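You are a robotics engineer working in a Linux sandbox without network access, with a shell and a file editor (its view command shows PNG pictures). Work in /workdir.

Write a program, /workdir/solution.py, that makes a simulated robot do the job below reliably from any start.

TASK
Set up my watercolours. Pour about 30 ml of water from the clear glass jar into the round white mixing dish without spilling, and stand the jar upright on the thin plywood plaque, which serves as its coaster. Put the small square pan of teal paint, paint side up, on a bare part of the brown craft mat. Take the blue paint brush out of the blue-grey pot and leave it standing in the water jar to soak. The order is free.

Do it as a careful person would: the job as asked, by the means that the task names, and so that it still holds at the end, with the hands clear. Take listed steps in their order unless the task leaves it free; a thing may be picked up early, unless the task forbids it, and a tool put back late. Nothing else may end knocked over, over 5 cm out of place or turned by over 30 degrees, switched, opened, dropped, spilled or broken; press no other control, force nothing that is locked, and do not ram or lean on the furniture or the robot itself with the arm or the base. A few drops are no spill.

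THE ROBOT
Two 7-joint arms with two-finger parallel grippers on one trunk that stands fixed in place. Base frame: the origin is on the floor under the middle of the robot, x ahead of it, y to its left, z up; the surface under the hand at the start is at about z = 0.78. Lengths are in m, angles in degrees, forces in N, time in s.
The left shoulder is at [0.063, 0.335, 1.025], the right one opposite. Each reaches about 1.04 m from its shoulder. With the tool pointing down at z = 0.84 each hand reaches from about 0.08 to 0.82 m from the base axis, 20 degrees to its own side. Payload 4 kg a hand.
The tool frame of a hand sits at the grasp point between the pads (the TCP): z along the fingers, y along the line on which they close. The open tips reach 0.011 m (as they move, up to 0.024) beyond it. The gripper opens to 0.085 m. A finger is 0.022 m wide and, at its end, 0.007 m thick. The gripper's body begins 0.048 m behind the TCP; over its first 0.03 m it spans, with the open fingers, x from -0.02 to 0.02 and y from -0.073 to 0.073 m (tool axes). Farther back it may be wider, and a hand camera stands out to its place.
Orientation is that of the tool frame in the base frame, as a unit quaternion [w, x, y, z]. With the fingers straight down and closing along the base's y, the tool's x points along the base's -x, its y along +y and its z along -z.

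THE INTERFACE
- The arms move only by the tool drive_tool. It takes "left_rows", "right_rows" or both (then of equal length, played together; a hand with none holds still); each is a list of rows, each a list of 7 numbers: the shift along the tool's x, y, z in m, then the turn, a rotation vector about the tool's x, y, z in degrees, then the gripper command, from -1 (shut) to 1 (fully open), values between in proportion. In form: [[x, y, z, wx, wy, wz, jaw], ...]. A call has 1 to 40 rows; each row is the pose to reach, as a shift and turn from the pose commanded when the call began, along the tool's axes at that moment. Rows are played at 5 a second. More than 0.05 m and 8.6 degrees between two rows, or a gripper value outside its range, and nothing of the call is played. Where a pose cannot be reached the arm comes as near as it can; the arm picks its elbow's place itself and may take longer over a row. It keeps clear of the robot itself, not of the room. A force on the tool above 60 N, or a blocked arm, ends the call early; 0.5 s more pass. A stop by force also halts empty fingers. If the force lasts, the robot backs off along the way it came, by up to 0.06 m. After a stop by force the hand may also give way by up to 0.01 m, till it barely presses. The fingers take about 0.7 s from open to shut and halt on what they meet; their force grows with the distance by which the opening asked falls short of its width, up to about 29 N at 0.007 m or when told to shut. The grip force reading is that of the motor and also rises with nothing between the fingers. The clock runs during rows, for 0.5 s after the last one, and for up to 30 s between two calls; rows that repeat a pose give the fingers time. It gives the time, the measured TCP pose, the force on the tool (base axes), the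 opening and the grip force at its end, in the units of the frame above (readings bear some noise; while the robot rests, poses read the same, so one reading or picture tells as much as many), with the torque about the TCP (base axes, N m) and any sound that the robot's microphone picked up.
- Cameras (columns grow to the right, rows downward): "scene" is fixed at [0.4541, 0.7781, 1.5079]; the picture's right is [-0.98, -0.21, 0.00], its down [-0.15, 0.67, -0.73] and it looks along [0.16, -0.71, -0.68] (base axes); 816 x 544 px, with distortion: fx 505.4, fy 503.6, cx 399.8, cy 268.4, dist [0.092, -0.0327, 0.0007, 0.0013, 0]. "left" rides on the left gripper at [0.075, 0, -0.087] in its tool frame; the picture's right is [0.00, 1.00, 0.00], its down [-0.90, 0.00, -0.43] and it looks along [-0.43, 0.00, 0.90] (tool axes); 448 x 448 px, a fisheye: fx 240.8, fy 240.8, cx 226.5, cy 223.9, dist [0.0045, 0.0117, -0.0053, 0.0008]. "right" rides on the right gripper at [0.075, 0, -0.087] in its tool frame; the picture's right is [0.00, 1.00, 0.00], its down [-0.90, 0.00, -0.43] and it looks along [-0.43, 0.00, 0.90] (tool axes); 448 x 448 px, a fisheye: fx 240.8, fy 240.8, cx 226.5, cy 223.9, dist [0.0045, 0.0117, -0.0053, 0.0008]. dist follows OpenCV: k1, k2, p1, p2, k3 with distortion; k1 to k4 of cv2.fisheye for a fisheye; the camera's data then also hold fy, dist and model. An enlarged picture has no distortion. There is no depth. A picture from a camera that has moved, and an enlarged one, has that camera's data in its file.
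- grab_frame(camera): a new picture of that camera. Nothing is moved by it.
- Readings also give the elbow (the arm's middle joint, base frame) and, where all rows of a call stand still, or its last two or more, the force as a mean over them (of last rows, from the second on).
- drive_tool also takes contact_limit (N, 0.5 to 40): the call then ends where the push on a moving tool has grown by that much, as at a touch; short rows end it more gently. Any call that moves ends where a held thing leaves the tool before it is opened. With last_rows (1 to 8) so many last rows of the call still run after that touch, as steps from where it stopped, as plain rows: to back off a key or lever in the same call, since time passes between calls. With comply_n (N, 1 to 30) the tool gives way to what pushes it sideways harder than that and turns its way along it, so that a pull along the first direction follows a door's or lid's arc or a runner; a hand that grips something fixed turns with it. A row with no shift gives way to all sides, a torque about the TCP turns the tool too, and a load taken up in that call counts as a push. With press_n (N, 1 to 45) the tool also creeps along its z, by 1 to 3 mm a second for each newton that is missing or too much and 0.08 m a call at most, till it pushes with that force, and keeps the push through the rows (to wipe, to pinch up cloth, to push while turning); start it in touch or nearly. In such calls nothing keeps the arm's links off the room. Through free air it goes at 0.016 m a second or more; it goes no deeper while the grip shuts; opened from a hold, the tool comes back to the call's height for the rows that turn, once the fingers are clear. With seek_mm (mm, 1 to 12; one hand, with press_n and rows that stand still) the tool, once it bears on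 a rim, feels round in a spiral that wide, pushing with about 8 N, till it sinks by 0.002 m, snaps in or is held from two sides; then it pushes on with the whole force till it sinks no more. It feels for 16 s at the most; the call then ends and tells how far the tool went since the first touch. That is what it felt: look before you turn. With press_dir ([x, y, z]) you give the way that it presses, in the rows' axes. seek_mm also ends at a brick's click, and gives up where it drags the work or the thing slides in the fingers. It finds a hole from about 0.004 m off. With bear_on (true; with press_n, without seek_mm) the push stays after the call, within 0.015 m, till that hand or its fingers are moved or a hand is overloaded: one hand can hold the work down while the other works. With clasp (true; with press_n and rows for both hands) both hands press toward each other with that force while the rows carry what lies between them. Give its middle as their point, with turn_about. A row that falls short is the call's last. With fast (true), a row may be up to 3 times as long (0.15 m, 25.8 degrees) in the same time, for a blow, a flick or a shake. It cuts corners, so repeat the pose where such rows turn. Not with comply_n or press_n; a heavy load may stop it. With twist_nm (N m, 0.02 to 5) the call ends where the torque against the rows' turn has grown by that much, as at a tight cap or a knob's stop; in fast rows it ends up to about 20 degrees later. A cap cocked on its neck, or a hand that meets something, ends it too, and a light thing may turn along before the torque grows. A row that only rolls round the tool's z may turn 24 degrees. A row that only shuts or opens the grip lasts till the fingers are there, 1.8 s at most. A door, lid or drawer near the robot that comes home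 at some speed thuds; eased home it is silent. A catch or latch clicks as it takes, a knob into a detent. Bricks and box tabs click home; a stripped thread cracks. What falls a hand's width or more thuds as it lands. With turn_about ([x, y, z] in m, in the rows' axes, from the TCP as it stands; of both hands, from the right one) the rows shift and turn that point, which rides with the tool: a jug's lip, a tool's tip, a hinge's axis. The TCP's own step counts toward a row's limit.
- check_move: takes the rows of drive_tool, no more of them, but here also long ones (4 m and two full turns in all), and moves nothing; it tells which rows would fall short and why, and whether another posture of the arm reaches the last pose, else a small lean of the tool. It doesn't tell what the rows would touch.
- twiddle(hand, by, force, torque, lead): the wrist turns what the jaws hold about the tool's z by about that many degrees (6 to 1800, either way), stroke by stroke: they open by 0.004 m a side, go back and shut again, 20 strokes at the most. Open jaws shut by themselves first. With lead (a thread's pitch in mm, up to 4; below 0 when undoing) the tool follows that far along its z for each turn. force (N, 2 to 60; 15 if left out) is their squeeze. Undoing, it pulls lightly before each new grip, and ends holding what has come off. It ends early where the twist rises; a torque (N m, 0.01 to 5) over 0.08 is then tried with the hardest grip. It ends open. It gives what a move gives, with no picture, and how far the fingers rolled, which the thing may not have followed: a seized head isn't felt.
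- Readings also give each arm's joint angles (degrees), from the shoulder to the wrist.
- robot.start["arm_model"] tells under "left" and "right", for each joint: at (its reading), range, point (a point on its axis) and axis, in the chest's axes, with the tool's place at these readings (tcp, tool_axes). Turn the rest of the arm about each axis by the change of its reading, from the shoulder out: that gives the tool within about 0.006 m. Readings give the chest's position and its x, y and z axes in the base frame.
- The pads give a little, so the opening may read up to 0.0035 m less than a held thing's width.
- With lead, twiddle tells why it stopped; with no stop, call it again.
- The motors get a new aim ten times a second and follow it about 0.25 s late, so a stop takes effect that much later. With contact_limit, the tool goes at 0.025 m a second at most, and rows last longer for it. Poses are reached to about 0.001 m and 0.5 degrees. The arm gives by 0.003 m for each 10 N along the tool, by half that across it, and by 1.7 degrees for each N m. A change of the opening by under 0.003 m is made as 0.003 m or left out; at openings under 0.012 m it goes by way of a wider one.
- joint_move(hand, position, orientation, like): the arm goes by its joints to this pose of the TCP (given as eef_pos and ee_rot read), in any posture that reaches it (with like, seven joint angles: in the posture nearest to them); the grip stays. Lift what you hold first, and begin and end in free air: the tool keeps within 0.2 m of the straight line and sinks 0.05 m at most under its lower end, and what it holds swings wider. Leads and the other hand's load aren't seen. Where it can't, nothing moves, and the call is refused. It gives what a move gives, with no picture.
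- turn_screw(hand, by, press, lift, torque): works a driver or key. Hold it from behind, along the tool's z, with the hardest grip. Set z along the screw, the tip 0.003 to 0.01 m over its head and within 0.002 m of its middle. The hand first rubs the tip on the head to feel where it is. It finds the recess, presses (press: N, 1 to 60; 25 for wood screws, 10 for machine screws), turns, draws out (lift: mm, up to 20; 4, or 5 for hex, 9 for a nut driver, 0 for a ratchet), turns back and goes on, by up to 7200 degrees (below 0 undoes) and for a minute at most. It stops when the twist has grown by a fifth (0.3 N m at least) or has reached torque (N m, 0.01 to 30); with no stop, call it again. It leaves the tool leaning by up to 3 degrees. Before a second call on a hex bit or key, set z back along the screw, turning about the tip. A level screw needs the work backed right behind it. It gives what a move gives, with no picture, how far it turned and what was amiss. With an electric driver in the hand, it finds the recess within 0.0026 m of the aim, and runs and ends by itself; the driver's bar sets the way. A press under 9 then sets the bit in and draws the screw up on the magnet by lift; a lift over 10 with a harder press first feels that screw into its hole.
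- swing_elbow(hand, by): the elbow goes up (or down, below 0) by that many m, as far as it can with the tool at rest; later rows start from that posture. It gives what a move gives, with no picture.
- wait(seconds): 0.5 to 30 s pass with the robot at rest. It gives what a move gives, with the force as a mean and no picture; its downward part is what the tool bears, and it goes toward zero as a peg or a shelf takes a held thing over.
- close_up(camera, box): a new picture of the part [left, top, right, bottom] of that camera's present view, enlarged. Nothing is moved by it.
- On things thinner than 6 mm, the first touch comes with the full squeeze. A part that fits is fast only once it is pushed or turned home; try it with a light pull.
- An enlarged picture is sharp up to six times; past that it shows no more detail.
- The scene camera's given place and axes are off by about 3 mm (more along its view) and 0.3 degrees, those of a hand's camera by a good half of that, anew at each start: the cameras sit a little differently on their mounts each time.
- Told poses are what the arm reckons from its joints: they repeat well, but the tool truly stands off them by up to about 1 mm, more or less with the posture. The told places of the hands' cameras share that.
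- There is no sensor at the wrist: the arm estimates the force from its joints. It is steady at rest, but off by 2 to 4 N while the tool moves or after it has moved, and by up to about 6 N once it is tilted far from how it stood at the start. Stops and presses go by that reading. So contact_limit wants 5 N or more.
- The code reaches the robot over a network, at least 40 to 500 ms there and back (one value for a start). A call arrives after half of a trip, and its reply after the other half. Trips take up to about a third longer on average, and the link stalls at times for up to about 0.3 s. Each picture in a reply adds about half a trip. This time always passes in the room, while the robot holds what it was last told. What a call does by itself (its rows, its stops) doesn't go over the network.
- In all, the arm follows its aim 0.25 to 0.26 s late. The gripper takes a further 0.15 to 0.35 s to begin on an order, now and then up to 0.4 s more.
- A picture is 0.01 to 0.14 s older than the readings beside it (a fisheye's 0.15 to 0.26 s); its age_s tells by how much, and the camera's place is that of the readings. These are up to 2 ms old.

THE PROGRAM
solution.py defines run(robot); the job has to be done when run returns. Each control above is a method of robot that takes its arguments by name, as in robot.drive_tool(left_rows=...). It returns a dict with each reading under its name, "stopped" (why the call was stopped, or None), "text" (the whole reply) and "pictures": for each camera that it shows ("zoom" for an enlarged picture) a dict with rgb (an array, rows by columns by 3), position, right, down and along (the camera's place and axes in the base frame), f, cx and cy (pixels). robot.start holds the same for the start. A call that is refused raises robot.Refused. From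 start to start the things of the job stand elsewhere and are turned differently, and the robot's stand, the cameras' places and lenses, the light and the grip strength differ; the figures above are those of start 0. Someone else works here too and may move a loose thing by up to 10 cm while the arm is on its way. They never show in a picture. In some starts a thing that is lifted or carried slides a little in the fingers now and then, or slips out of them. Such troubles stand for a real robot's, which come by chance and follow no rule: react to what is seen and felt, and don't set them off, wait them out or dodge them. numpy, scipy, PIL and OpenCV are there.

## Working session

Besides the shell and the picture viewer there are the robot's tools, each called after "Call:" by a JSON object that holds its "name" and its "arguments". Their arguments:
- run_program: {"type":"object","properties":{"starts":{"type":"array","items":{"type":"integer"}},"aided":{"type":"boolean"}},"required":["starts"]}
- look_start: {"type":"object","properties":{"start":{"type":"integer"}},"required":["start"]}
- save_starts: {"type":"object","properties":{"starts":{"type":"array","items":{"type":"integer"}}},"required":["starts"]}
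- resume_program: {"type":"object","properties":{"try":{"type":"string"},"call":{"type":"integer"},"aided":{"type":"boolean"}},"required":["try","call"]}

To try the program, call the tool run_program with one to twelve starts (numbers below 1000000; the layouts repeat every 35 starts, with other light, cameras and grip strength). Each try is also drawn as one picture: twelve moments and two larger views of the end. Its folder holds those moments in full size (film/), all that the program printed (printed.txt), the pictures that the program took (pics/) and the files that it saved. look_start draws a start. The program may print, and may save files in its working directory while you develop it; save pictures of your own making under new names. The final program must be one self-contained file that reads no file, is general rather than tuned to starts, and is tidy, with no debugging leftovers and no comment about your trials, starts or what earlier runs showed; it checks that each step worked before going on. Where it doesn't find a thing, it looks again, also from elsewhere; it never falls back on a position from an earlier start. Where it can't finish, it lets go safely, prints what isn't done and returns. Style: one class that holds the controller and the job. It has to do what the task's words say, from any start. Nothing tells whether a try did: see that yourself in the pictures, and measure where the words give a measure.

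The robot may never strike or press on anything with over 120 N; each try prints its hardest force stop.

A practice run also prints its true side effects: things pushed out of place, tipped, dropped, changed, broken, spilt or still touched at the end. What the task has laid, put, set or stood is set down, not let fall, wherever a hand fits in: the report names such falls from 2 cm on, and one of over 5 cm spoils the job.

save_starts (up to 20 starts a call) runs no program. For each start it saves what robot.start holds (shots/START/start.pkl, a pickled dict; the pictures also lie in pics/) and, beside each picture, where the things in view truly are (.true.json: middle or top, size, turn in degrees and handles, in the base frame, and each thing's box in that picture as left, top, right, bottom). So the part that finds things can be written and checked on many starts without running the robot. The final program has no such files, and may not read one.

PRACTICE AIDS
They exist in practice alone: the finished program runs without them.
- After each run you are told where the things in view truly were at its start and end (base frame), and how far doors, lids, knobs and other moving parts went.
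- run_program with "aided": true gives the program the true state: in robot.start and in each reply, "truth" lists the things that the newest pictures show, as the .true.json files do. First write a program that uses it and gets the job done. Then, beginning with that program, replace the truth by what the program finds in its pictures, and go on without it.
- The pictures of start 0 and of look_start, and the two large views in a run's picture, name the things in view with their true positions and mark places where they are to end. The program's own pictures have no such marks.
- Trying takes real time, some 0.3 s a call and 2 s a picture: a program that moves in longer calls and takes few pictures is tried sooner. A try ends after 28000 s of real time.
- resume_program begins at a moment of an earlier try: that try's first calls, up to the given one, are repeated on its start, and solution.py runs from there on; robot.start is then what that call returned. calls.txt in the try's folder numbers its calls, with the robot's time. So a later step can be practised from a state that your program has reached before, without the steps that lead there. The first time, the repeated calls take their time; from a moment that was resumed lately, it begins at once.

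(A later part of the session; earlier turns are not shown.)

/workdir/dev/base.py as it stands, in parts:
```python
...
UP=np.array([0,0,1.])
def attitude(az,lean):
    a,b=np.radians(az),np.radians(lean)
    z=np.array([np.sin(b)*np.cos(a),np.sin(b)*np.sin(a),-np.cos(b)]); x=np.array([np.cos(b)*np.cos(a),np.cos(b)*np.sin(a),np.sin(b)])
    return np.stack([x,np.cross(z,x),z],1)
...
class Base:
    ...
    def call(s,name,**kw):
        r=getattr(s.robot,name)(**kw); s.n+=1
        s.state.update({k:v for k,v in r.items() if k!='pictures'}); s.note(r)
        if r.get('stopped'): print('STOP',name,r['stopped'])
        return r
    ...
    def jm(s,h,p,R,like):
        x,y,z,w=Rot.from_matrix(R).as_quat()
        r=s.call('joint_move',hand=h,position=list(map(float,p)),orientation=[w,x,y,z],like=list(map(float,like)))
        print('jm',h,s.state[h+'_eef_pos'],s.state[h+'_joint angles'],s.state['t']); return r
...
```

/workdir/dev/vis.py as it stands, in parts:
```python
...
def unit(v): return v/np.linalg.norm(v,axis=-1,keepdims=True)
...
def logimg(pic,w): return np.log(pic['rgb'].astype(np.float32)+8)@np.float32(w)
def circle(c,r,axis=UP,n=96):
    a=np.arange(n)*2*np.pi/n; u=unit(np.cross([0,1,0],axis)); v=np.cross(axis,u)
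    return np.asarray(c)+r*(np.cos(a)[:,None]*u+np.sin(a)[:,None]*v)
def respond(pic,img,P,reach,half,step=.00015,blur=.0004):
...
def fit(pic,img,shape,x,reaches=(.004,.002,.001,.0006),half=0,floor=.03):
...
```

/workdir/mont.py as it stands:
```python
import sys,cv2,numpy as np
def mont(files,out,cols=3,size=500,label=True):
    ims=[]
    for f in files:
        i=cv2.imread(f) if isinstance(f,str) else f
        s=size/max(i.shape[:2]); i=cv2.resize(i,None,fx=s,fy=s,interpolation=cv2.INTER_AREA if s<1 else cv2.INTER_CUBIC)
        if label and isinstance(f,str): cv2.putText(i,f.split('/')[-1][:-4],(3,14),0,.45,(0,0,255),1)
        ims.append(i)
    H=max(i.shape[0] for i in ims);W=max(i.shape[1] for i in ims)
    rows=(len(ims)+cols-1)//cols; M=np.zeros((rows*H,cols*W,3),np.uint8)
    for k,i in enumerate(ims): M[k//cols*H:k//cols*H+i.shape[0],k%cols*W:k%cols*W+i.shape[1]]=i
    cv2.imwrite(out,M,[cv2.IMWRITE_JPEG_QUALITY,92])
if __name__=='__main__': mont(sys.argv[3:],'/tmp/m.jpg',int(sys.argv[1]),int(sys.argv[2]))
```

View /tmp/m.jpg

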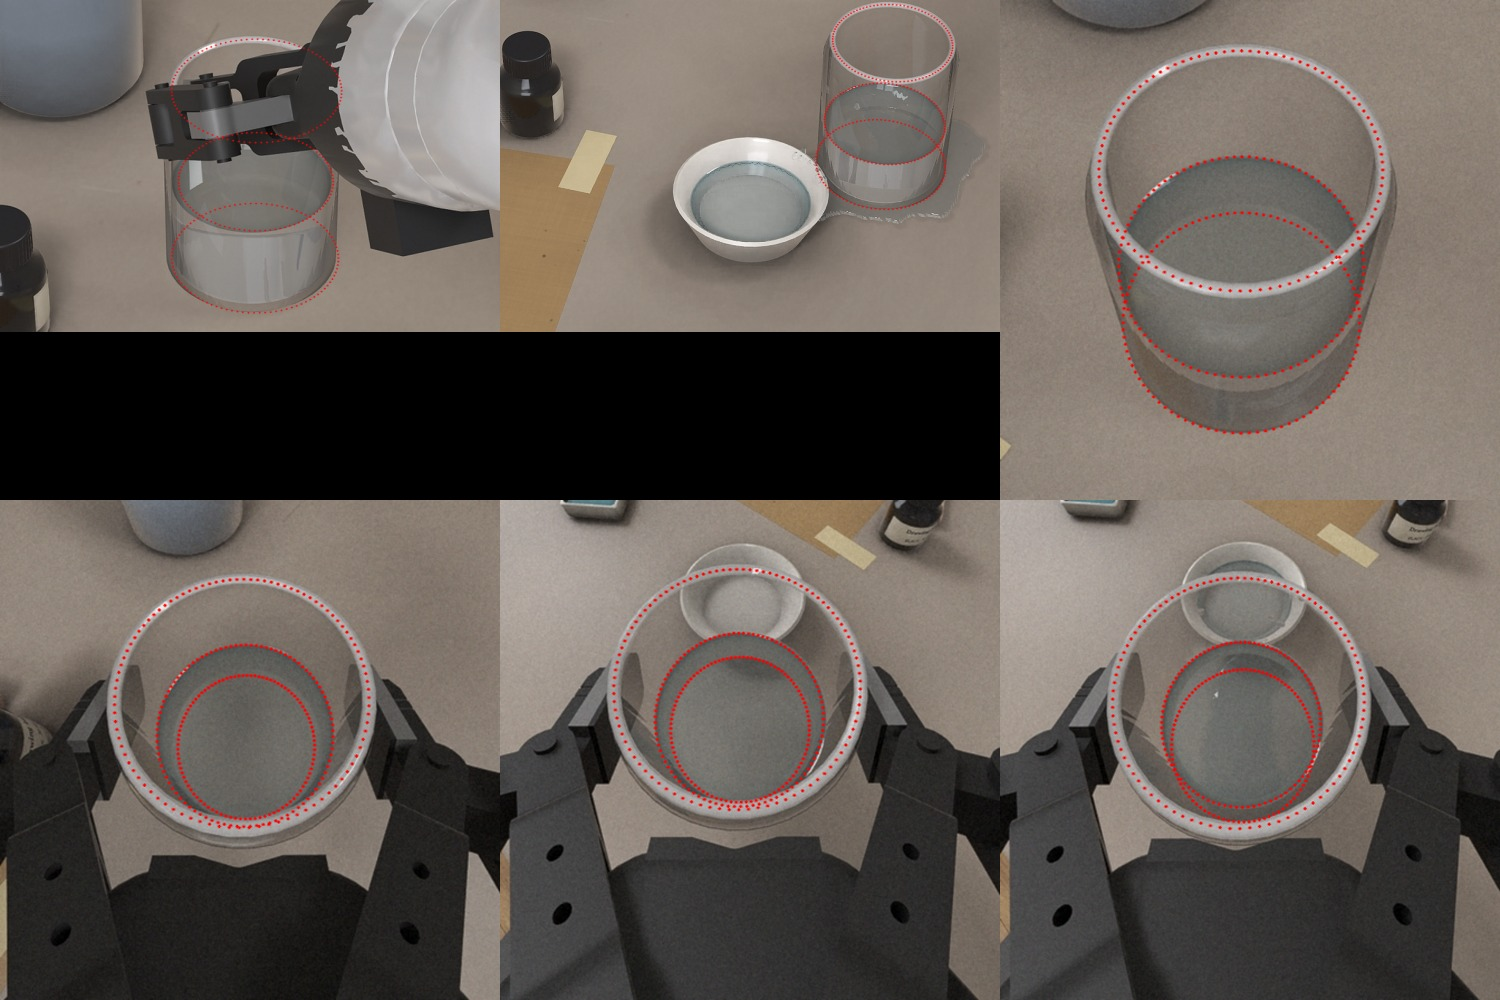

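```bash
cd /workdir; cat > /tmp/a.py <<'E'
import sys; sys.path[:0]=['/workdir/dev','/workdir']
from vis import *; from mont import mont
np.set_printoptions(precision=4,suppress=True)
out=[]
for s in range(35):
    pic=pickle.load(open(f'shots/{s}/start.pkl','rb'))['pictures']['scene']
    t=[t for t in json.load(open(f'shots/{s}/pics/000_scene.true.json'))['things'] if t['name']=='water jar' and 'centre' in t]
    if not t: continue
    c=np.array(t[0]['centre']); B=logimg(pic,[0,0,1]); W=logimg(pic,[-2,0,1])
    best=max(((respond(pic,B,circle([c[0]+dx,c[1]+dy,.875],.0324,n=48),.0006,.002,.0005,.001)[2][:,1].mean(),dx,dy) for dx in np.arange(-.014,.015,.001) for dy in np.arange(-.014,.015,.001)))
    rim=np.array([c[0]+best[1],c[1]+best[2],.875])
    zs=np.arange(.02,.08,.0005); sc=[np.clip(respond(pic,W,circle(rim-UP*z,.034),.0006,0,.0005,.001)[2][:,1],-.15,.15).mean() for z in zs]
    out.append((s,round(best[0],2),best[1].round(3),best[2].round(3),round((.089-zs[np.argmax(sc)])*3632)))
print([tuple(map(float,o)) for o in out])
z=np.arange(.006,.0955,.0005)+.00025; r=np.interp(z,[0,.082,.095],[.034,.034,.031])
def held(th,head=0):
    t=np.radians(th); x=(.031*np.sin(t)-(.0955-z)*np.cos(t)-head)/np.sin(t); u=np.clip(x/r,-1,1)
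    return (r*r*(np.arccos(u)-u*np.sqrt(1-u*u))).sum()*.0005*1e6
for th in range(40,82,2): print(th,round(held(th),1),round(held(th,.002),1),end=' | ')
E
python3 /tmp/a.py
```

```text
[(0.0, 0.41999998688697815, -0.0, 0.003, 142.0), (1.0, 0.1899999976158142, -0.009, -0.011, 138.0), (2.0, 0.27000001072883606, -0.003, -0.0, 143.0), (3.0, 0.23999999463558197, 0.001, 0.005, 145.0), (4.0, 0.7300000190734863, -0.002, -0.0, 127.0), (5.0, 0.10000000149011612, -0.004, -0.004, 136.0), (6.0, 0.1899999976158142, -0.005, 0.005, 133.0), (7.0, 0.46000000834465027, 0.014, 0.003, 143.0), (8.0, 0.3700000047683716, 0.002, -0.001, 138.0), (9.0, 0.3100000023841858, 0.001, -0.007, 136.0), (10.0, 0.36000001430511475, 0.006, -0.0, 140.0), (11.0, 0.46000000834465027, -0.008, -0.003, 140.0), (12.0, 0.25, -0.0, -0.003, 140.0), (13.0, 0.27000001072883606, 0.01, 0.001, 129.0), (14.0, 0.25999999046325684, -0.006, -0.014, 142.0), (15.0, 0.23000000417232513, 0.006, -0.011, 142.0), (16.0, 0.10000000149011612, 0.001, -0.001, 140.0), (17.0, 0.3100000023841858, -0.005, -0.008, 142.0), (18.0, 0.6800000071525574, 0.002, -0.002, 142.0), (19.0, 0.41999998688697815, 0.001, 0.001, 136.0), (20.0, 0.7200000286102295, -0.0, -0.008, 138.0), (21.0, 0.1899999976158142, -0.004, 0.004, 142.0), (22.0, 0.25999999046325684, 0.006, -0.007, 140.0), (23.0, 0.20000000298023224, -0.007, -0.004, 136.0), (24.0, 0.3400000035762787, 0.004, 0.005, 143.0), (25.0, 0.36000001430511475, 0.001, 0.005, 142.0), (26.0, 0.3400000035762787, 0.001, -0.001, 134.0), (27.0, 0.2199999988079071, -0.006, -0.005, 140.0), (28.0, 0.23999999463558197, 0.005, -0.001, 142.0), (29.0, 0.3100000023841858, 0.002, -0.003, 142.0), (30.0, 0.3100000023841858, 0.001, -0.007, 142.0), (31.0, 0.27000001072883606, 0.003, -0.003, 140.0), (32.0, 0.44999998807907104, -0.005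, 0.003, 127.0), (33.0, 0.5899999737739563, -0.003, -0.0, 122.0), (34.0, 0.3499999940395355, -0.008, 0.001, 134.0)]
40 229.6 238.6 | 42 222.7 232.0 | 44 215.4 225.0 | 46 207.5 217.5 | 48 199.1 209.5 | 50 190.0 200.8 | 52 180.1 191.4 | 54 169.2 181.1 | 56 157.6 169.8 | 58 145.7 158.0 | 60 133.9 146.1 | 62 122.3 134.4 | 64 111.0 122.9 | 66 100.1 111.6 | 68 89.5 100.7 | 70 79.3 90.2 | 72 69.5 80.1 | 74 60.1 70.3 | 76 51.2 61.0 | 78 42.8 52.2 | 80 34.8 43.8 | 
```

```bash
cd /workdir; cat > solution.py <<'E'
import sys,os; sys.path.insert(0,'/workdir/dev')
from base import *
def run(robot):
    s=Base(robot); T=s.T
    for h,y in(('right',-.28),('left',.28)):
        s.jm(h,[.38,y,1.17],attitude(0,20),[10,-10,0,90,0,80,10])
    V={c:s.call('grab_frame',camera=c)['pictures'][c] for c in('left','right','scene')}
    pickle.dump(dict(views=V,first=robot.start['pictures'],truth=T),open('survey.pkl','wb'))
E
```

```text
(no output)
```

Call:
{"name": "run_program", "arguments": {"starts": [36,37,38,39,40,41], "aided": true}}

```text
start 36: the program ran to its end; ended at 18 s after 5 calls; force stops 0; side effects: none; picture: runs/006_start36/film.png
truly, at the start (base frame, m): water jar middle [0.536, -0.113, 0.827], turned 2.0 degrees; mixing dish middle [0.4, -0.011, 0.793], turned -96.0 degrees; front plaque face top [0.533, -0.016, 0.784], turned 5.0 degrees; paint pan middle [0.43, 0.424, 0.787], turned -162.0 degrees; craft mat top [0.8, 0.28, 0.78], turned -90.0 degrees; paint brush middle [0.693, -0.184, 0.88], turned -90.0 degrees; water jar top [0.536, -0.113, 0.786], turned 2.0 degrees; plywood plaque middle [0.533, -0.016, 0.782], turned 2.0 degrees; brush pot middle [0.693, -0.158, 0.832], turned -90.0 degrees; ink bottle cap middle [0.668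, 0.021, 0.829], turned -140.0 degrees; ink bottle middle [0.668, 0.021, 0.806], turned -140.0 degrees; white journal card middle [0.781, 0.309, 0.781], its own corners [[0.682, 0.383, 0.781], [0.676, 0.244, 0.781], [0.879, 0.235, 0.781], [0.885, 0.374, 0.781]], 100% lying open; dictionary page middle [0.807, 0.202, 0.781], its own corners [[0.697, 0.265, 0.781], [0.718, 0.111, 0.783], [0.917, 0.14, 0.783], [0.897, 0.292, 0.781]], 100% lying open; marker middle [0.763, 0.029, 0.787], turned -73.0 degrees; burnisher middle [0.718, 0.555, 0.783], turned -3.0 degrees
truly, at the end (base frame, m): water jar middle [0.536, -0.113, 0.827], turned 2.0 degrees; mixing dish middle [0.4, -0.011, 0.793], turned -96.0 degrees; front plaque face top [0.533, -0.016, 0.784], turned 5.0 degrees; paint pan middle [0.43, 0.424, 0.787], turned -162.0 degrees; craft mat top [0.8, 0.28, 0.78], turned -90.0 degrees; paint brush middle [0.693, -0.184, 0.88], turned -90.0 degrees; water jar top [0.536, -0.113, 0.786], turned 2.0 degrees
jm right [0.3802, -0.2795, 1.1699] [-2.0, -12.8, -10.4, 97.8, 0.5, 75.0, -8.4] 8.4
jm left [0.3801, 0.2799, 1.1705] [-7.9, -13.1, -14.6, 97.7, -0.8, 75.0, -6.7] 16.9

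start 37: the program ran to its end; ended at 17 s after 5 calls; force stops 0; side effects: none; picture: runs/006_start37/film.png
truly, at the start (base frame, m): water jar middle [0.492, -0.173, 0.827], turned -143.0 degrees; mixing dish middle [0.514, 0.067, 0.793], turned 0.0 degrees; front plaque face top [0.405, -0.302, 0.784], turned -42.0 degrees; paint pan middle [0.416, 0.209, 0.787], turned -61.0 degrees; craft mat top [0.75, 0.28, 0.78], turned -90.0 degrees; paint brush middle [0.643, -0.184, 0.88], turned -90.0 degrees; water jar top [0.492, -0.173, 0.786], turned -143.0 degrees; plywood plaque middle [0.405, -0.302, 0.782], turned -45.0 degrees; brush pot middle [0.643, -0.158, 0.832], turned -90.0 degrees; screw handle middle [0.755, -0.456, 1.001], turned to 0.0 degrees (shut 0.0, open 360.0); ink bottle cap middle [0.618, 0.021, 0.829], turned -140.0 degrees; ink bottle middle [0.618, 0.021, 0.806], turned -140.0 degrees; press platen middle [0.755, -0.44, 0.859], slid to 0.0 (shut 0.0, open 0.041); marker middle [0.713, 0.029, 0.787], turned -73.0 degrees
truly, at the end (base frame, m): water jar middle [0.492, -0.173, 0.827], turned -143.0 degrees; mixing dish middle [0.514, 0.067, 0.793], turned 0.0 degrees; front plaque face top [0.405, -0.302, 0.784], turned -42.0 degrees; paint pan middle [0.416, 0.209, 0.787], turned -61.0 degrees; craft mat top [0.75, 0.28, 0.78], turned -90.0 degrees; paint brush middle [0.643, -0.184, 0.88], turned -90.0 degrees; water jar top [0.492, -0.173, 0.786], turned -143.0 degrees; plywood plaque middle [0.405, -0.302, 0.782], turned -45.0 degrees; screw handle middle [0.755, -0.456, 1.001], turned to 0.0 degrees (shut 0.0, open 360.0)
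truly, parts that move: screw handle turns from 0 (shut) to 360 (open) degrees: 0 at the start, 0 to 0 on the way, 0 at the end; press platen slides from 0 (shut) to 41 (open) mm: 0 at the start, 0 to 0 on the way, 0 at the end
jm right [0.3797, -0.2803, 1.1701] [-3.2, -12.9, -11.1, 97.8, 0.1, 75.0, -7.9] 8.2
jm left [0.38, 0.2802, 1.1698] [-1.4, -12.7, -10.0, 97.7, 0.8, 75.3, -9.0] 16.7

start 38: the program ran to its end; ended at 20 s after 5 calls; force stops 0; side effects: none; picture: runs/006_start38/film.png
truly, at the start (base frame, m): water jar middle [0.474, -0.08, 0.827], turned -56.0 degrees; mixing dish middle [0.4, 0.113, 0.793], turned 36.0 degrees; front plaque face top [0.5, -0.33, 0.784], turned 133.0 degrees; paint pan middle [0.351, 0.295, 0.787], turned -91.0 degrees; craft mat top [0.75, 0.28, 0.78], turned -90.0 degrees; paint brush middle [0.643, -0.184, 0.88], turned -90.0 degrees; water jar top [0.474, -0.08, 0.786], turned -56.0 degrees; brush pot middle [0.643, -0.158, 0.832], turned -90.0 degrees; plywood plaque middle [0.5, -0.33, 0.782], turned 130.0 degrees; screw handle middle [0.755, -0.456, 1.001], turned to 0.0 degrees (shut 0.0, open 360.0); ink bottle cap middle [0.618, 0.021, 0.829], turned -140.0 degrees; ink bottle middle [0.618, 0.021, 0.806], turned -140.0 degrees; press platen middle [0.755, -0.44, 0.859], slid to 0.0 (shut 0.0, open 0.041); marker middle [0.713, 0.029, 0.787], turned -73.0 degrees
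truly, at the end (base frame, m): water jar middle [0.474, -0.08, 0.827], turned -56.0 degrees; mixing dish middle [0.4, 0.113, 0.793], turned 36.0 degrees; front plaque face top [0.5, -0.33, 0.784], turned 133.0 degrees; paint pan middle [0.351, 0.295, 0.787], turned -91.0 degrees; craft mat top [0.75, 0.28, 0.78], turned -90.0 degrees; paint brush middle [0.643, -0.184, 0.88], turned -90.0 degrees; water jar top [0.474, -0.08, 0.786], turned -56.0 degrees; plywood plaque middle [0.5, -0.33, 0.782], turned 130.0 degrees; screw handle middle [0.755, -0.456, 1.001], turned to 0.0 degrees (shut 0.0, open 360.0)
truly, parts that move: screw handle turns from 0 (shut) to 360 (open) degrees: 0 at the start, 0 to 0 on the way, 0 at the end; press platen slides from 0 (shut) to 41 (open) mm: 0 at the start, 0 to 0 on the way, 0 at the end
jm right [0.3802, -0.2805, 1.1699] [-2.4, -12.9, -10.7, 97.9, 0.6, 74.9, -8.2] 8.6
jm left [0.3797, 0.2804, 1.1699] [-3.0, -13.0, -11.0, 97.9, 0.4, 75.0, -8.2] 17.5

start 39: the program ran to its end; ended at 18 s after 5 calls; force stops 0; side effects: none; picture: runs/006_start39/film.png
truly, at the start (base frame, m): water jar middle [0.378, 0.01, 0.827], turned 20.0 degrees; mixing dish middle [0.551, -0.035, 0.793], turned -68.0 degrees; front plaque face top [0.526, -0.207, 0.784], turned -87.0 degrees; paint pan middle [0.507, 0.193, 0.787], turned -72.0 degrees; craft mat top [0.8, 0.28, 0.78], turned -90.0 degrees; paint brush middle [0.693, -0.184, 0.88], turned -90.0 degrees; water jar top [0.378, 0.01, 0.786], turned 20.0 degrees; plywood plaque middle [0.526, -0.207, 0.782], turned -90.0 degrees; brush pot middle [0.693, -0.158, 0.832], turned -90.0 degrees; ink bottle cap middle [0.668, 0.021, 0.829], turned -140.0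 degrees; screw handle middle [0.805, -0.456, 1.001], turned to 0.0 degrees (shut 0.0, open 360.0); ink bottle middle [0.668, 0.021, 0.806], turned -140.0 degrees; press platen middle [0.805, -0.44, 0.859], slid to 0.0 (shut 0.0, open 0.041)
truly, at the end (base frame, m): water jar middle [0.378, 0.01, 0.827], turned 20.0 degrees; mixing dish middle [0.551, -0.035, 0.793], turned -68.0 degrees; front plaque face top [0.526, -0.207, 0.784], turned -87.0 degrees; paint pan middle [0.507, 0.193, 0.787], turned -72.0 degrees; craft mat top [0.8, 0.28, 0.78], turned -90.0 degrees; paint brush middle [0.693, -0.184, 0.88], turned -90.0 degrees; water jar top [0.378, 0.01, 0.786], turned 20.0 degrees; plywood plaque middle [0.526, -0.207, 0.782], turned -90.0 degrees
truly, parts that move: screw handle turns from 0 (shut) to 360 (open) degrees: 0 at the start, 0 to 0 on the way, 0 at the end; press platen slides from 0 (shut) to 41 (open) mm: 0 at the start, 0 to 0 on the way, 0 at the end
jm right [0.3803, -0.2795, 1.1705] [-1.8, -12.7, -10.2, 97.6, 0.5, 75.3, -8.5] 8.4
jm left [0.3802, 0.2799, 1.1705] [-1.9, -12.9, -10.6, 97.8, 0.9, 74.9, -8.8] 16.8

start 40: the program ran to its end; ended at 18 s after 5 calls; force stops 0; side effects: none; picture: runs/006_start40/film.png
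truly, at the start (base frame, m): water jar middle [0.619, 0.056, 0.827], turned -168.0 degrees; mixing dish middle [0.429, 0.007, 0.793], turned 124.0 degrees; front plaque face top [0.582, -0.289, 0.784], turned -66.0 degrees; paint pan middle [0.467, 0.236, 0.787], turned -55.0 degrees; craft mat top [0.85, 0.28, 0.78], turned -90.0 degrees; paint brush middle [0.743, -0.184, 0.88], turned -90.0 degrees; water jar top [0.619, 0.056, 0.786], turned -168.0 degrees; plywood plaque middle [0.582, -0.289, 0.782], turned -69.0 degrees; brush pot middle [0.743, -0.158, 0.832], turned -90.0 degrees; ink bottle cap middle [0.718, 0.021, 0.829], turned -140.0 degrees
truly, at the end (base frame, m): water jar middle [0.619, 0.056, 0.827], turned -168.0 degrees; mixing dish middle [0.429, 0.007, 0.793], turned 124.0 degrees; front plaque face top [0.582, -0.289, 0.784], turned -66.0 degrees; paint pan middle [0.467, 0.236, 0.787], turned -55.0 degrees; craft mat top [0.85, 0.28, 0.78], turned -90.0 degrees; paint brush middle [0.743, -0.184, 0.88], turned -90.0 degrees; water jar top [0.619, 0.056, 0.786], turned -168.0 degrees; plywood plaque middle [0.582, -0.289, 0.782], turned -69.0 degrees
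jm right [0.3803, -0.2805, 1.1701] [-2.0, -12.8, -10.4, 97.7, 0.7, 75.1, -8.6] 8.5
jm left [0.3795, 0.28, 1.17] [-2.7, -12.8, -11.2, 97.8, 0.7, 75.1, -8.5] 17.0

start 41: the program ran to its end; ended at 18 s after 5 calls; force stops 0; side effects: none; picture: runs/006_start41/film.png
truly, at the start (base frame, m): water jar middle [0.582, 0.161, 0.827], turned -47.0 degrees; mixing dish middle [0.469, 0.169, 0.793], turned -3.0 degrees; front plaque face top [0.613, -0.445, 0.784], turned 166.0 degrees; paint pan middle [0.583, 0.282, 0.787], turned 2.0 degrees; craft mat top [0.85, 0.28, 0.78], turned -90.0 degrees; paint brush middle [0.743, -0.184, 0.88], turned -90.0 degrees; water jar top [0.582, 0.161, 0.786], turned -47.0 degrees; ink bottle cap middle [0.718, 0.021, 0.829], turned -140.0 degrees; ink bottle middle [0.718, 0.021, 0.806], turned -140.0 degrees; brush pot middle [0.743, -0.158, 0.832], turned -90.0 degrees; white journal card middle [0.831, 0.309, 0.781], its own corners [[0.732, 0.383, 0.781], [0.726, 0.244, 0.781], [0.929, 0.235, 0.781], [0.935, 0.374, 0.781]], 100% lying open; marker middle [0.813, 0.029, 0.787], turned -73.0 degrees; dictionary page middle [0.857, 0.202, 0.781], its own corners [[0.747, 0.265, 0.781], [0.768, 0.111, 0.783], [0.967, 0.14, 0.783], [0.947, 0.292, 0.781]], 100% lying open
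truly, at the end (base frame, m): water jar middle [0.582, 0.161, 0.827], turned -47.0 degrees; mixing dish middle [0.469, 0.169, 0.793], turned -3.0 degrees; front plaque face top [0.613, -0.445, 0.784], turned 166.0 degrees; paint pan middle [0.583, 0.282, 0.787], turned 2.0 degrees; craft mat top [0.85, 0.28, 0.78], turned -90.0 degrees; paint brush middle [0.743, -0.184, 0.88], turned -90.0 degrees; water jar top [0.582, 0.161, 0.786], turned -47.0 degrees
jm right [0.3796, -0.2801, 1.1699] [-2.6, -13.1, -10.7, 98.2, 0.4, 74.6, -8.2] 8.5
jm left [0.3805, 0.2799, 1.1705] [-2.8, -12.8, -11.1, 97.7, 0.6, 75.1, -8.4] 16.9
```

```bash
cd /workdir; python3 - <<'E'
from mont import mont
import glob
fs=[]
for d in sorted(glob.glob('runs/*start3[6-9]')+glob.glob('runs/*start4[01]')):
    fs+=[f for f in sorted(glob.glob(d+'/pics/*.png')) if '000_' not in f and 'scene' not in f]
mont(fs,'/tmp/m.jpg',4,448)
E
```

```text
(no output)
```

View /tmp/m.jpg

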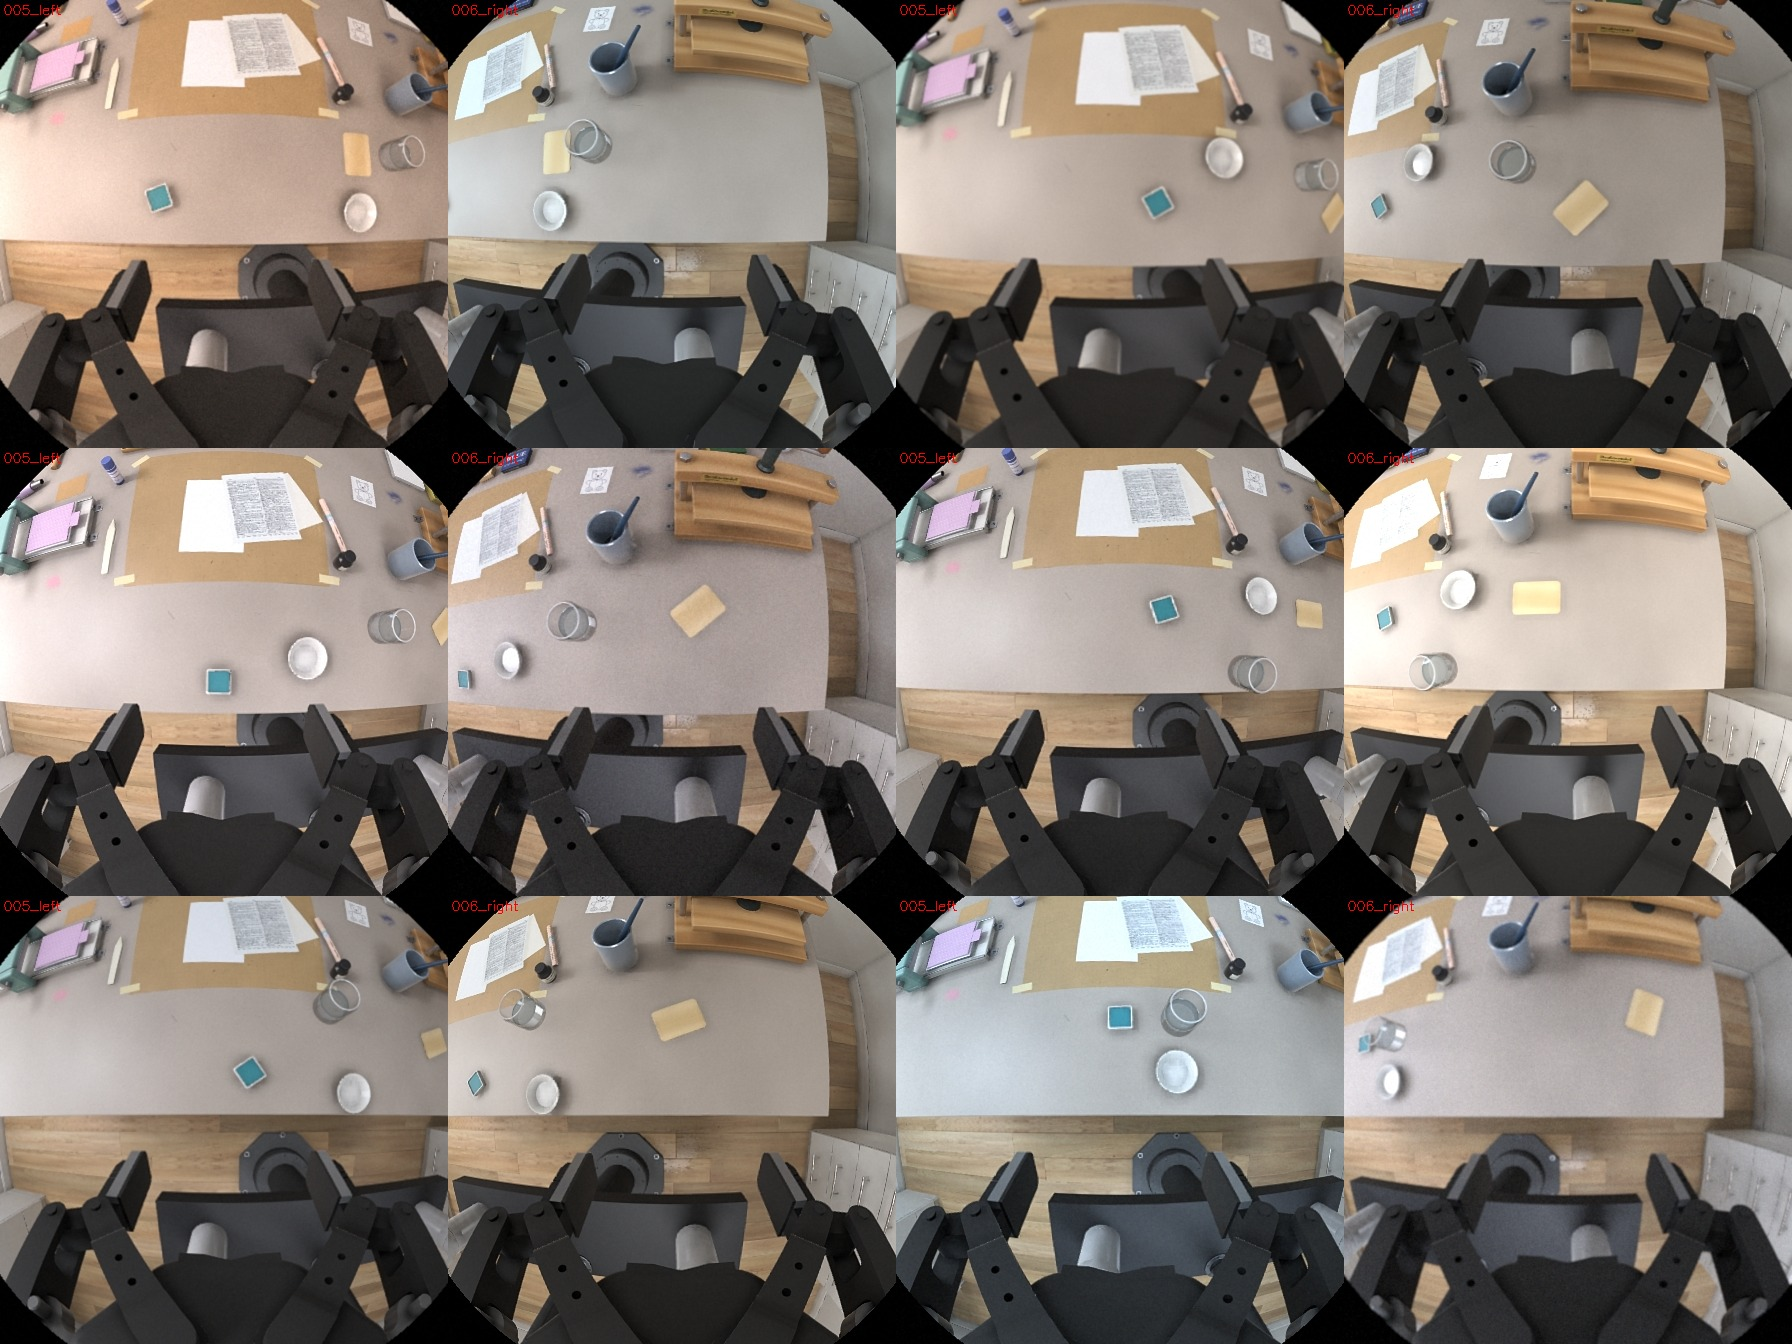

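```bash
cd /workdir; cat > /tmp/a.py <<'E'
import sys,glob; sys.path[:0]=['/workdir/dev','/workdir']
from vis import *; from mont import mont
np.set_printoptions(precision=4,suppress=True)
for f in sorted(glob.glob('runs/005_start0/*left*.pkl'))[3:-1]:
    D=pickle.load(open(f,'rb')); pic=D['pic']; st=D['state']; w,x,y,z=st['left_ee_rot']; R=Rot.from_quat([x,y,z,w]).as_matrix(); p=np.array(st['left_eef_pos'])
    J=R@attitude(0,55).T
    sh=lambda x:circle(p+J@x[:3],.0324,J@unit(np.array([x[3],x[4],1])))
    B=logimg(pic,[0,0,1])
    x,q,g=fit(pic,B,lambda x:sh([*x,0,0]),[.002,0,.028],(.006,.003,.001),half=.0015)
    x,q,g=fit(pic,B,sh,[*x,0,0],(.002,.001,.0006),half=.0015)
    print(f[16:],(x[:3]*1000).round(1),np.degrees(x[3:]).round(1),round(q,2),D['truth']['water jar']['tilt'],round(np.degrees(np.arccos(J[2,2])),1),st['left_gripper_width'],st['left_grasp_force'])
E
python3 /tmp/a.py
```

```text
011_left.pkl [ 2.1  1.7 27.4] [ 0.4 -0.4] 1.0 0 0.2 0.0851 0.0
013_zleft.pkl [ 2.2  1.8 26.8] [ 0.5 -0.2] 1.0 0 0.2 0.0736 28.5
016_zleft.pkl [ 2.5  1.8 27.2] [-0.3 -0.2] 1.0 1 0.4 0.0736 28.8
019_left.pkl [ 0.4  0.9 27.3] [-0.1 -0.7] 0.93 1 0.1 0.0736 28.4
020_zleft.pkl [ 0.6  0.8 27.4] [ 0.  -0.4] 0.93 0 0.1 0.0736 28.4
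023_left_50.pkl [ 0.7  0.7 26.3] [-0.9 -0.9] 0.94 50 50.1 0.0736 28.7
027_left_54.pkl [ 0.3  0.9 25.6] [ 0.2 -0.3] 0.88 54 54.3 0.0736 28.4
031_left_57.pkl [ 0.8  0.9 26.4] [ 1.7 -0.1] 0.92 57 56.7 0.0736 29.0
035_left_60.pkl [ 1.   0.9 25.9] [ 0.9 -0.2] 0.95 60 60.0 0.0736 28.5
039_left_62.pkl [ 0.6  0.8 26. ] [ 0.7 -0.1] 0.94 62 62.0 0.0736 28.5
043_left_64.pkl [ 0.9  1.  26.3] [ 1.2 -0.4] 0.96 64 63.8 0.0736 28.8
047_left_66.pkl [ 1.8  1.3 26.1] [0.6 0.1] 0.94 66 66.2 0.0736 29.0
050_left.pkl [ 1.2  1.  26. ] [ 1.2 -0.1] 0.95 66 66.1 0.0736 28.5
052_zleft.pkl [-3.8  0.5 25.6] [-4.8 -1.2] 0.96 4 0.1 0.0736 28.0
```

```bash
cd /workdir; mkdir -p src; cat > src/10_head.py <<'E'
"""Set up the watercolours: paint pan on the mat, water in the dish, jar on its coaster, brush in the jar."""
import cv2
import numpy as np
from scipy import ndimage
from scipy.spatial.transform import Rotation

HANDS = ("left", "right")
UP = np.array([0.0, 0.0, 1.0])
TABLE = 0.78
DESK_LOW, DESK_HIGH = np.array([0.22, -0.70]), np.array([1.04, 0.70])

# Weights on log red, green and blue.
LIGHT = (0.0, 0.0, 1.0)
TEAL = (-1.0, 0.5, 0.5)
YELLOW = (0.5, 0.5, -1.0)
BLUE = (-1.0, 0.0, 1.0)
WATER = (-1.5, 0.0, 0.5)

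# Radius and height of each thing, taken as an upright cylinder.
SIZE = {"jar": (0.037, 0.095), "dish": (0.043, 0.026), "pan": (0.033, 0.015),
        "plaque": (0.058, 0.004), "pot": (0.040, 0.105)}
# The outline by which a thing is known: half length, half width, corner radius, height, colour, contrast.
OUTLINE = {"jar": (0.0324, 0.0324, 0.0324, 0.0950, LIGHT, 0.05),
           "dish": (0.0427, 0.0427, 0.0427, 0.0250, LIGHT, 0.10),
           "pan": (0.0205, 0.0205, 0.0020, 0.0130, TEAL, 0.25),
           "plaque": (0.0500, 0.0350, 0.0080, 0.0030, YELLOW, 0.10),
           "pot": (0.0390, 0.0390, 0.0390, 0.1040, BLUE, 0.10)}
RIM_RADIUS, RIM_HEIGHT, RIM_HALF_WIDTH = 0.0324, 0.095, 0.0015
BORE, FLOOR, SHOULDER = 0.034, 0.006, 0.082
ML_PER_M = np.pi * BORE ** 2 * 1e6
BRUSH_LENGTH = 0.2


class Watercolours:
    """Finds the things with the hand cameras, plans the arms' ways and does the job."""

E
cat > src/30_geom.py <<'E'
    # ---- geometry ----

    @staticmethod
    def unit(vector):
        return vector / (np.linalg.norm(vector, axis=-1, keepdims=True) + 1e-12)

    @staticmethod
    def frame(position=(0.0, 0.0, 0.0), heading=0.0, tilt=0.0):
        """Poses whose x points along `heading` and whose z leans that way by `tilt` degrees."""
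        position = np.asarray(position, float)
        a, t, _ = np.broadcast_arrays(np.radians(heading), np.radians(tilt), position[..., 0])
        pose = np.zeros(a.shape + (4, 4))
        pose[..., :3, 0] = np.stack([np.cos(a) * np.cos(t), np.sin(a) * np.cos(t), -np.sin(t)], -1)
        pose[..., :3, 1] = np.stack([-np.sin(a), np.cos(a), 0 * a], -1)
        pose[..., :3, 2] = np.stack([np.cos(a) * np.sin(t), np.sin(a) * np.sin(t), np.cos(t)], -1)
        pose[..., :3, 3], pose[..., 3, 3] = position, 1.0
        return pose

    def tool(self, position, heading=0.0, lean=0.0):
        """Tool poses with the fingers `lean` degrees off straight down, toward `heading`, camera on top."""
        return self.frame(position, heading, -lean) @ np.diag([1.0, -1.0, -1.0, 1.0])

    @staticmethod
    def apply(pose, points):
        return np.asarray(points) @ pose[:3, :3].T + pose[:3, 3]

    @staticmethod
    def grid(low, high, step):
        return np.stack(np.meshgrid(*(np.arange(a, b + 1e-9, step) for a, b in zip(low, high)), indexing="ij"), -1)

    @staticmethod
    def on_table(xy, height=0.0):
        xy = np.asarray(xy, float)[..., :2]
        return np.concatenate([xy, np.full(xy.shape[:-1] + (1,), TABLE + height)], -1)

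    @staticmethod
    def contour(half_length, half_width, corner, height, count=96):
        """Evenly spaced points, anticlockwise, of a rounded rectangle or a circle."""
        angle = (np.arange(720) + 0.5) * np.pi / 360
        ray = np.stack([np.cos(angle), np.sin(angle)], 1)
        line = np.sign(ray) * [half_length - corner, half_width - corner] + corner * ray
        line = np.vstack([line, line[:1]])
        run = np.r_[0, np.cumsum(np.linalg.norm(np.diff(line, axis=0), axis=1))]
        at = np.arange(count) * run[-1] / count
        return np.stack([np.interp(at, run, line[:, 0]), np.interp(at, run, line[:, 1]), np.full(count, height)], 1)

    # ---- pictures ----

    @staticmethod
    def project(view, points):
        offset = np.asarray(points) - view["position"]
        x, y, z = (offset @ view[axis] for axis in ("right", "down", "along"))
        if view.get("model") == "fisheye":
            radius = np.hypot(x, y) + 1e-12
            angle = np.arctan2(radius, z)
            scale = angle * np.polyval([*view["dist"][::-1], 1.0], angle ** 2) / radius
            scale = np.where(angle < 1.1, scale, 1e3)
        else:
            scale = 1.0 / np.maximum(z, 1e-3)
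        return np.stack([view["cx"] + view["f"] * x * scale, view["cy"] + view.get("fy", view["f"]) * y * scale], -1)

    def sample(self, view, colour, points):
        """A colour of the picture where the points appear in it; NaN outside of it."""
        image = np.log(view["rgb"].astype(np.float32) + 8) @ np.float32(colour)
        pixels = self.project(view, points)
        return ndimage.map_coordinates(image, [pixels[..., 1], pixels[..., 0]], order=1, cval=np.nan)

    def tint(self, view, colour, points):
        """That colour less the desk top's, which takes out the camera's cast and exposure."""
        desk = self.sample(view, colour, self.on_table(self.grid((0.38, -0.55), (0.62, 0.55), 0.01)))
        return self.sample(view, colour, points) - np.nanmedian(desk)

E
cat > src/40_find.py <<'E'
    # ---- finding things ----

    def outline_score(self, views, cells, step, outline, turns, ridge=False):
        """For each turn and cell, how much of the outline shows there (1 for all), averaged over the views."""
        *shape, colour, contrast = outline
        points = self.contour(*shape)[:, :2]
        field, seen = 0.0, 0.0
        for view in views:
            top = self.sample(view, colour, self.on_table(cells, shape[3]))
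            if ridge:
                response = (ndimage.gaussian_filter(top, 0.001 / step) - ndimage.gaussian_filter(top, 0.003 / step))[None]
            else:
                sigma = max(0.002 / step, 1.0)
                response = -2.5 * sigma * np.stack([ndimage.gaussian_filter(top, sigma, order=o) for o in ((1, 0), (0, 1))])
            response = np.nan_to_num(response)
            field = field + response / np.hypot(np.linalg.norm(response, axis=0), contrast)
            seen = seen + np.isfinite(top)
        half = int(np.hypot(*shape[:2]) / step) + 2
        scores = []
        for turn in turns:
            line = points @ self.frame(heading=turn)[:2, :2].T
            along = self.unit(np.roll(line, -1, 0) - np.roll(line, 1, 0))
            weights = [np.ones(len(line))] if ridge else [along[:, 1], -along[:, 0]]
            index = tuple(np.round(line / step).astype(int).T + half)
            total = 0.0
            for layer, weight in zip(field, weights):
                kernel = np.zeros((2 * half + 1,) * 2)
                np.add.at(kernel, index, weight / len(line))
                total = total + cv2.filter2D(layer, -1, kernel, borderType=cv2.BORDER_CONSTANT)
            scores.append(total)
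        return np.array(scores) / np.maximum(seen, 1)

    def spot(self, name, views, near=None, span=0.13):
        """The best match for a thing, near a place or anywhere on the desk: x, y, turn and score."""
        step = 0.002
        low, high = (DESK_LOW, DESK_HIGH) if near is None else (near[:2] - span - 0.06, near[:2] + span + 0.06)
        cells = self.grid(low, high, step)
        turns = np.arange(0, {"pan": 90, "plaque": 180}.get(name, 1), 6.0)
        score = self.outline_score(views, cells, step, OUTLINE[name], turns, ridge=name == "jar")
        if name == "jar":
            water = [self.outline_score(views, cells, step, (BORE, BORE, BORE, level, WATER, 0.08), turns)
                     for level in np.arange(0.024, 0.065, 0.008)]
            score = 0.5 * (ndimage.maximum_filter(score, 2) + np.max(water, 0))
        if near is not None:
            score = np.where(np.linalg.norm(cells - near[:2], axis=-1) < span, score, -1)
        best = np.unravel_index(score.argmax(), score.shape)
        return np.array([*cells[best[1:]], turns[best[0]]]), score[best]

E
cat > build.py <<'E'
import glob,sys
src=''.join(open(f).read() for f in sorted(glob.glob('/workdir/src/*.py')))
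open('/workdir/dev/core.py','w').write(src)
mode=sys.argv[1] if len(sys.argv)>1 else ''
if mode=='final': open('/workdir/solution.py','w').write(src)
elif mode: open('/workdir/solution.py','w').write(src+'\n'+open(f'/workdir/dev/{mode}.py').read())
E
python3 build.py; cat > /tmp/a.py <<'E'
import sys,glob,pickle,time; sys.path[:0]=['/workdir/dev','/workdir']
from core import *
W=Watercolours.__new__(Watercolours)
N={'jar':'water jar','dish':'mixing dish','pan':'paint pan','plaque':'plywood plaque','pot':'brush pot'}
for f in sorted(glob.glob('runs/*/survey.pkl')):
    D=pickle.load(open(f,'rb')); V=[D['views'][c] for c in HANDS]; out=[]; t=time.time()
    for n in N:
        p,s=W.spot(n,V); T=D['truth'].get(N[n])
        e=np.round((p[:2]-T['centre'][:2])*1000) if T else None
        cells=W.grid(DESK_LOW,DESK_HIGH,.002)
        out.append(f'{n} {e} {s:.2f}')
    print(f[5:16],' | '.join(out),round(time.time()-t,1))
E
python3 /tmp/a.py
```

```text
006_start36 jar [2. 3.] 0.51 | dish [2. 3.] 0.81 | pan [0. 0.] 0.78 | plaque [ 213. -378.] 0.60 | pot [5. 0.] 0.63 2.4
006_start37 jar [2. 3.] 0.56 | dish [2. 5.] 0.80 | pan [2. 3.] 0.65 | plaque [3. 2.] 0.53 | pot [7. 0.] 0.64 2.3
006_start38 jar [2. 2.] 0.69 | dish [2. 5.] 0.74 | pan [1. 3.] 0.66 | plaque [2. 4.] 0.54 | pot [7. 0.] 0.62 2.1
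006_start39 jar [0. 4.] 0.41 | dish [-1.  5.] 0.59 | pan [-1.  3.] 0.65 | plaque [ 220. -189.] 0.59 | pot [1. 4.] 0.70 2.2
006_start40 jar [ 3. -2.] 0.72 | dish [3. 1.] 0.84 | pan [ 5. -2.] 0.66 | plaque [ 4. -1.] 0.59 | pot [ 9. -4.] 0.67 2.3
006_start41 jar [4. 1.] 0.49 | dish [1. 3.] 0.69 | pan [3. 2.] 0.60 | plaque None 0.65 | pot [3. 2.] 0.59 2.2
```

```bash
cd /workdir; cat > /tmp/a.py <<'E'
import sys,glob,pickle,time; sys.path[:0]=['/workdir/dev','/workdir']
from core import *; from mont import mont
W=Watercolours.__new__(Watercolours)
ims=[]
cells=W.on_table(W.grid(DESK_LOW,DESK_HIGH,.004))
for f in sorted(glob.glob('runs/*/survey.pkl')):
    D=pickle.load(open(f,'rb'))
    for c in HANDS:
        v=D['views'][c]
        t=[ndimage.gaussian_filter(W.tint(v,k,cells),.8) for k in((1,-1,0),(0,1,-1),(0,1,0))]
        T=D['truth']; m=np.array(T['craft mat']['top']); P=[m+[-.11,.14,0]]+[T[n]['centre'] for n in('plywood plaque','mixing dish','paint pan') if n in T]+[[m[0],m[1]-.72,.83]]
        print(f[5:16],c,[[round(float(np.nanmean(W.tint(v,k,p+np.random.randn(30,3)*[.005,.005,0]))),2) for k in((1,-1,0),(0,1,-1),(0,1,0))] for p in np.array(P)[[0,1,-1]]])
        ims.append(np.uint8(np.clip(np.nan_to_num(np.dstack([t[2]*120,t[1]*600,t[0]*600])+128),0,255))[::-1,::-1])
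mont(ims,'/tmp/m.jpg',4,400)
E
python3 /tmp/a.py 2>/dev/null
```

```text
006_start36 left [[0.1, 0.21, -0.04], [0.07, 0.23, 0.1], [nan, nan, nan]]
006_start36 right [[0.07, 0.13, 0.02], [0.05, 0.18, 0.16], [0.18, 0.31, -0.23]]
006_start37 left [[0.1, 0.2, -0.0], [0.07, 0.24, 0.07], [nan, nan, nan]]
006_start37 right [[nan, 0.11, 0.13], [0.08, 0.21, 0.06], [0.19, 0.29, -0.31]]
006_start38 left [[0.1, 0.19, -0.01], [0.08, 0.23, 0.04], [nan, nan, nan]]
006_start38 right [[nan, nan, nan], [0.08, 0.22, 0.07], [0.17, 0.29, -0.28]]
006_start39 left [[0.1, 0.2, -0.05], [0.07, 0.23, 0.06], [nan, nan, nan]]
006_start39 right [[0.08, 0.13, 0.03], [0.02, 0.21, 0.09], [0.17, 0.3, -0.17]]
006_start40 left [[0.1, 0.21, -0.06], [0.08, 0.24, -0.03], [nan, nan, nan]]
006_start40 right [[0.08, 0.14, 0.07], [0.08, 0.23, 0.02], [0.18, 0.31, -0.19]]
006_start41 left [[0.1, 0.2, -0.06], [-0.05, -0.04, 0.26], [nan, nan, nan]]
006_start41 right [[0.09, 0.15, 0.03], [-0.03, 0.0, 0.32], [0.17, 0.31, -0.19]]
```

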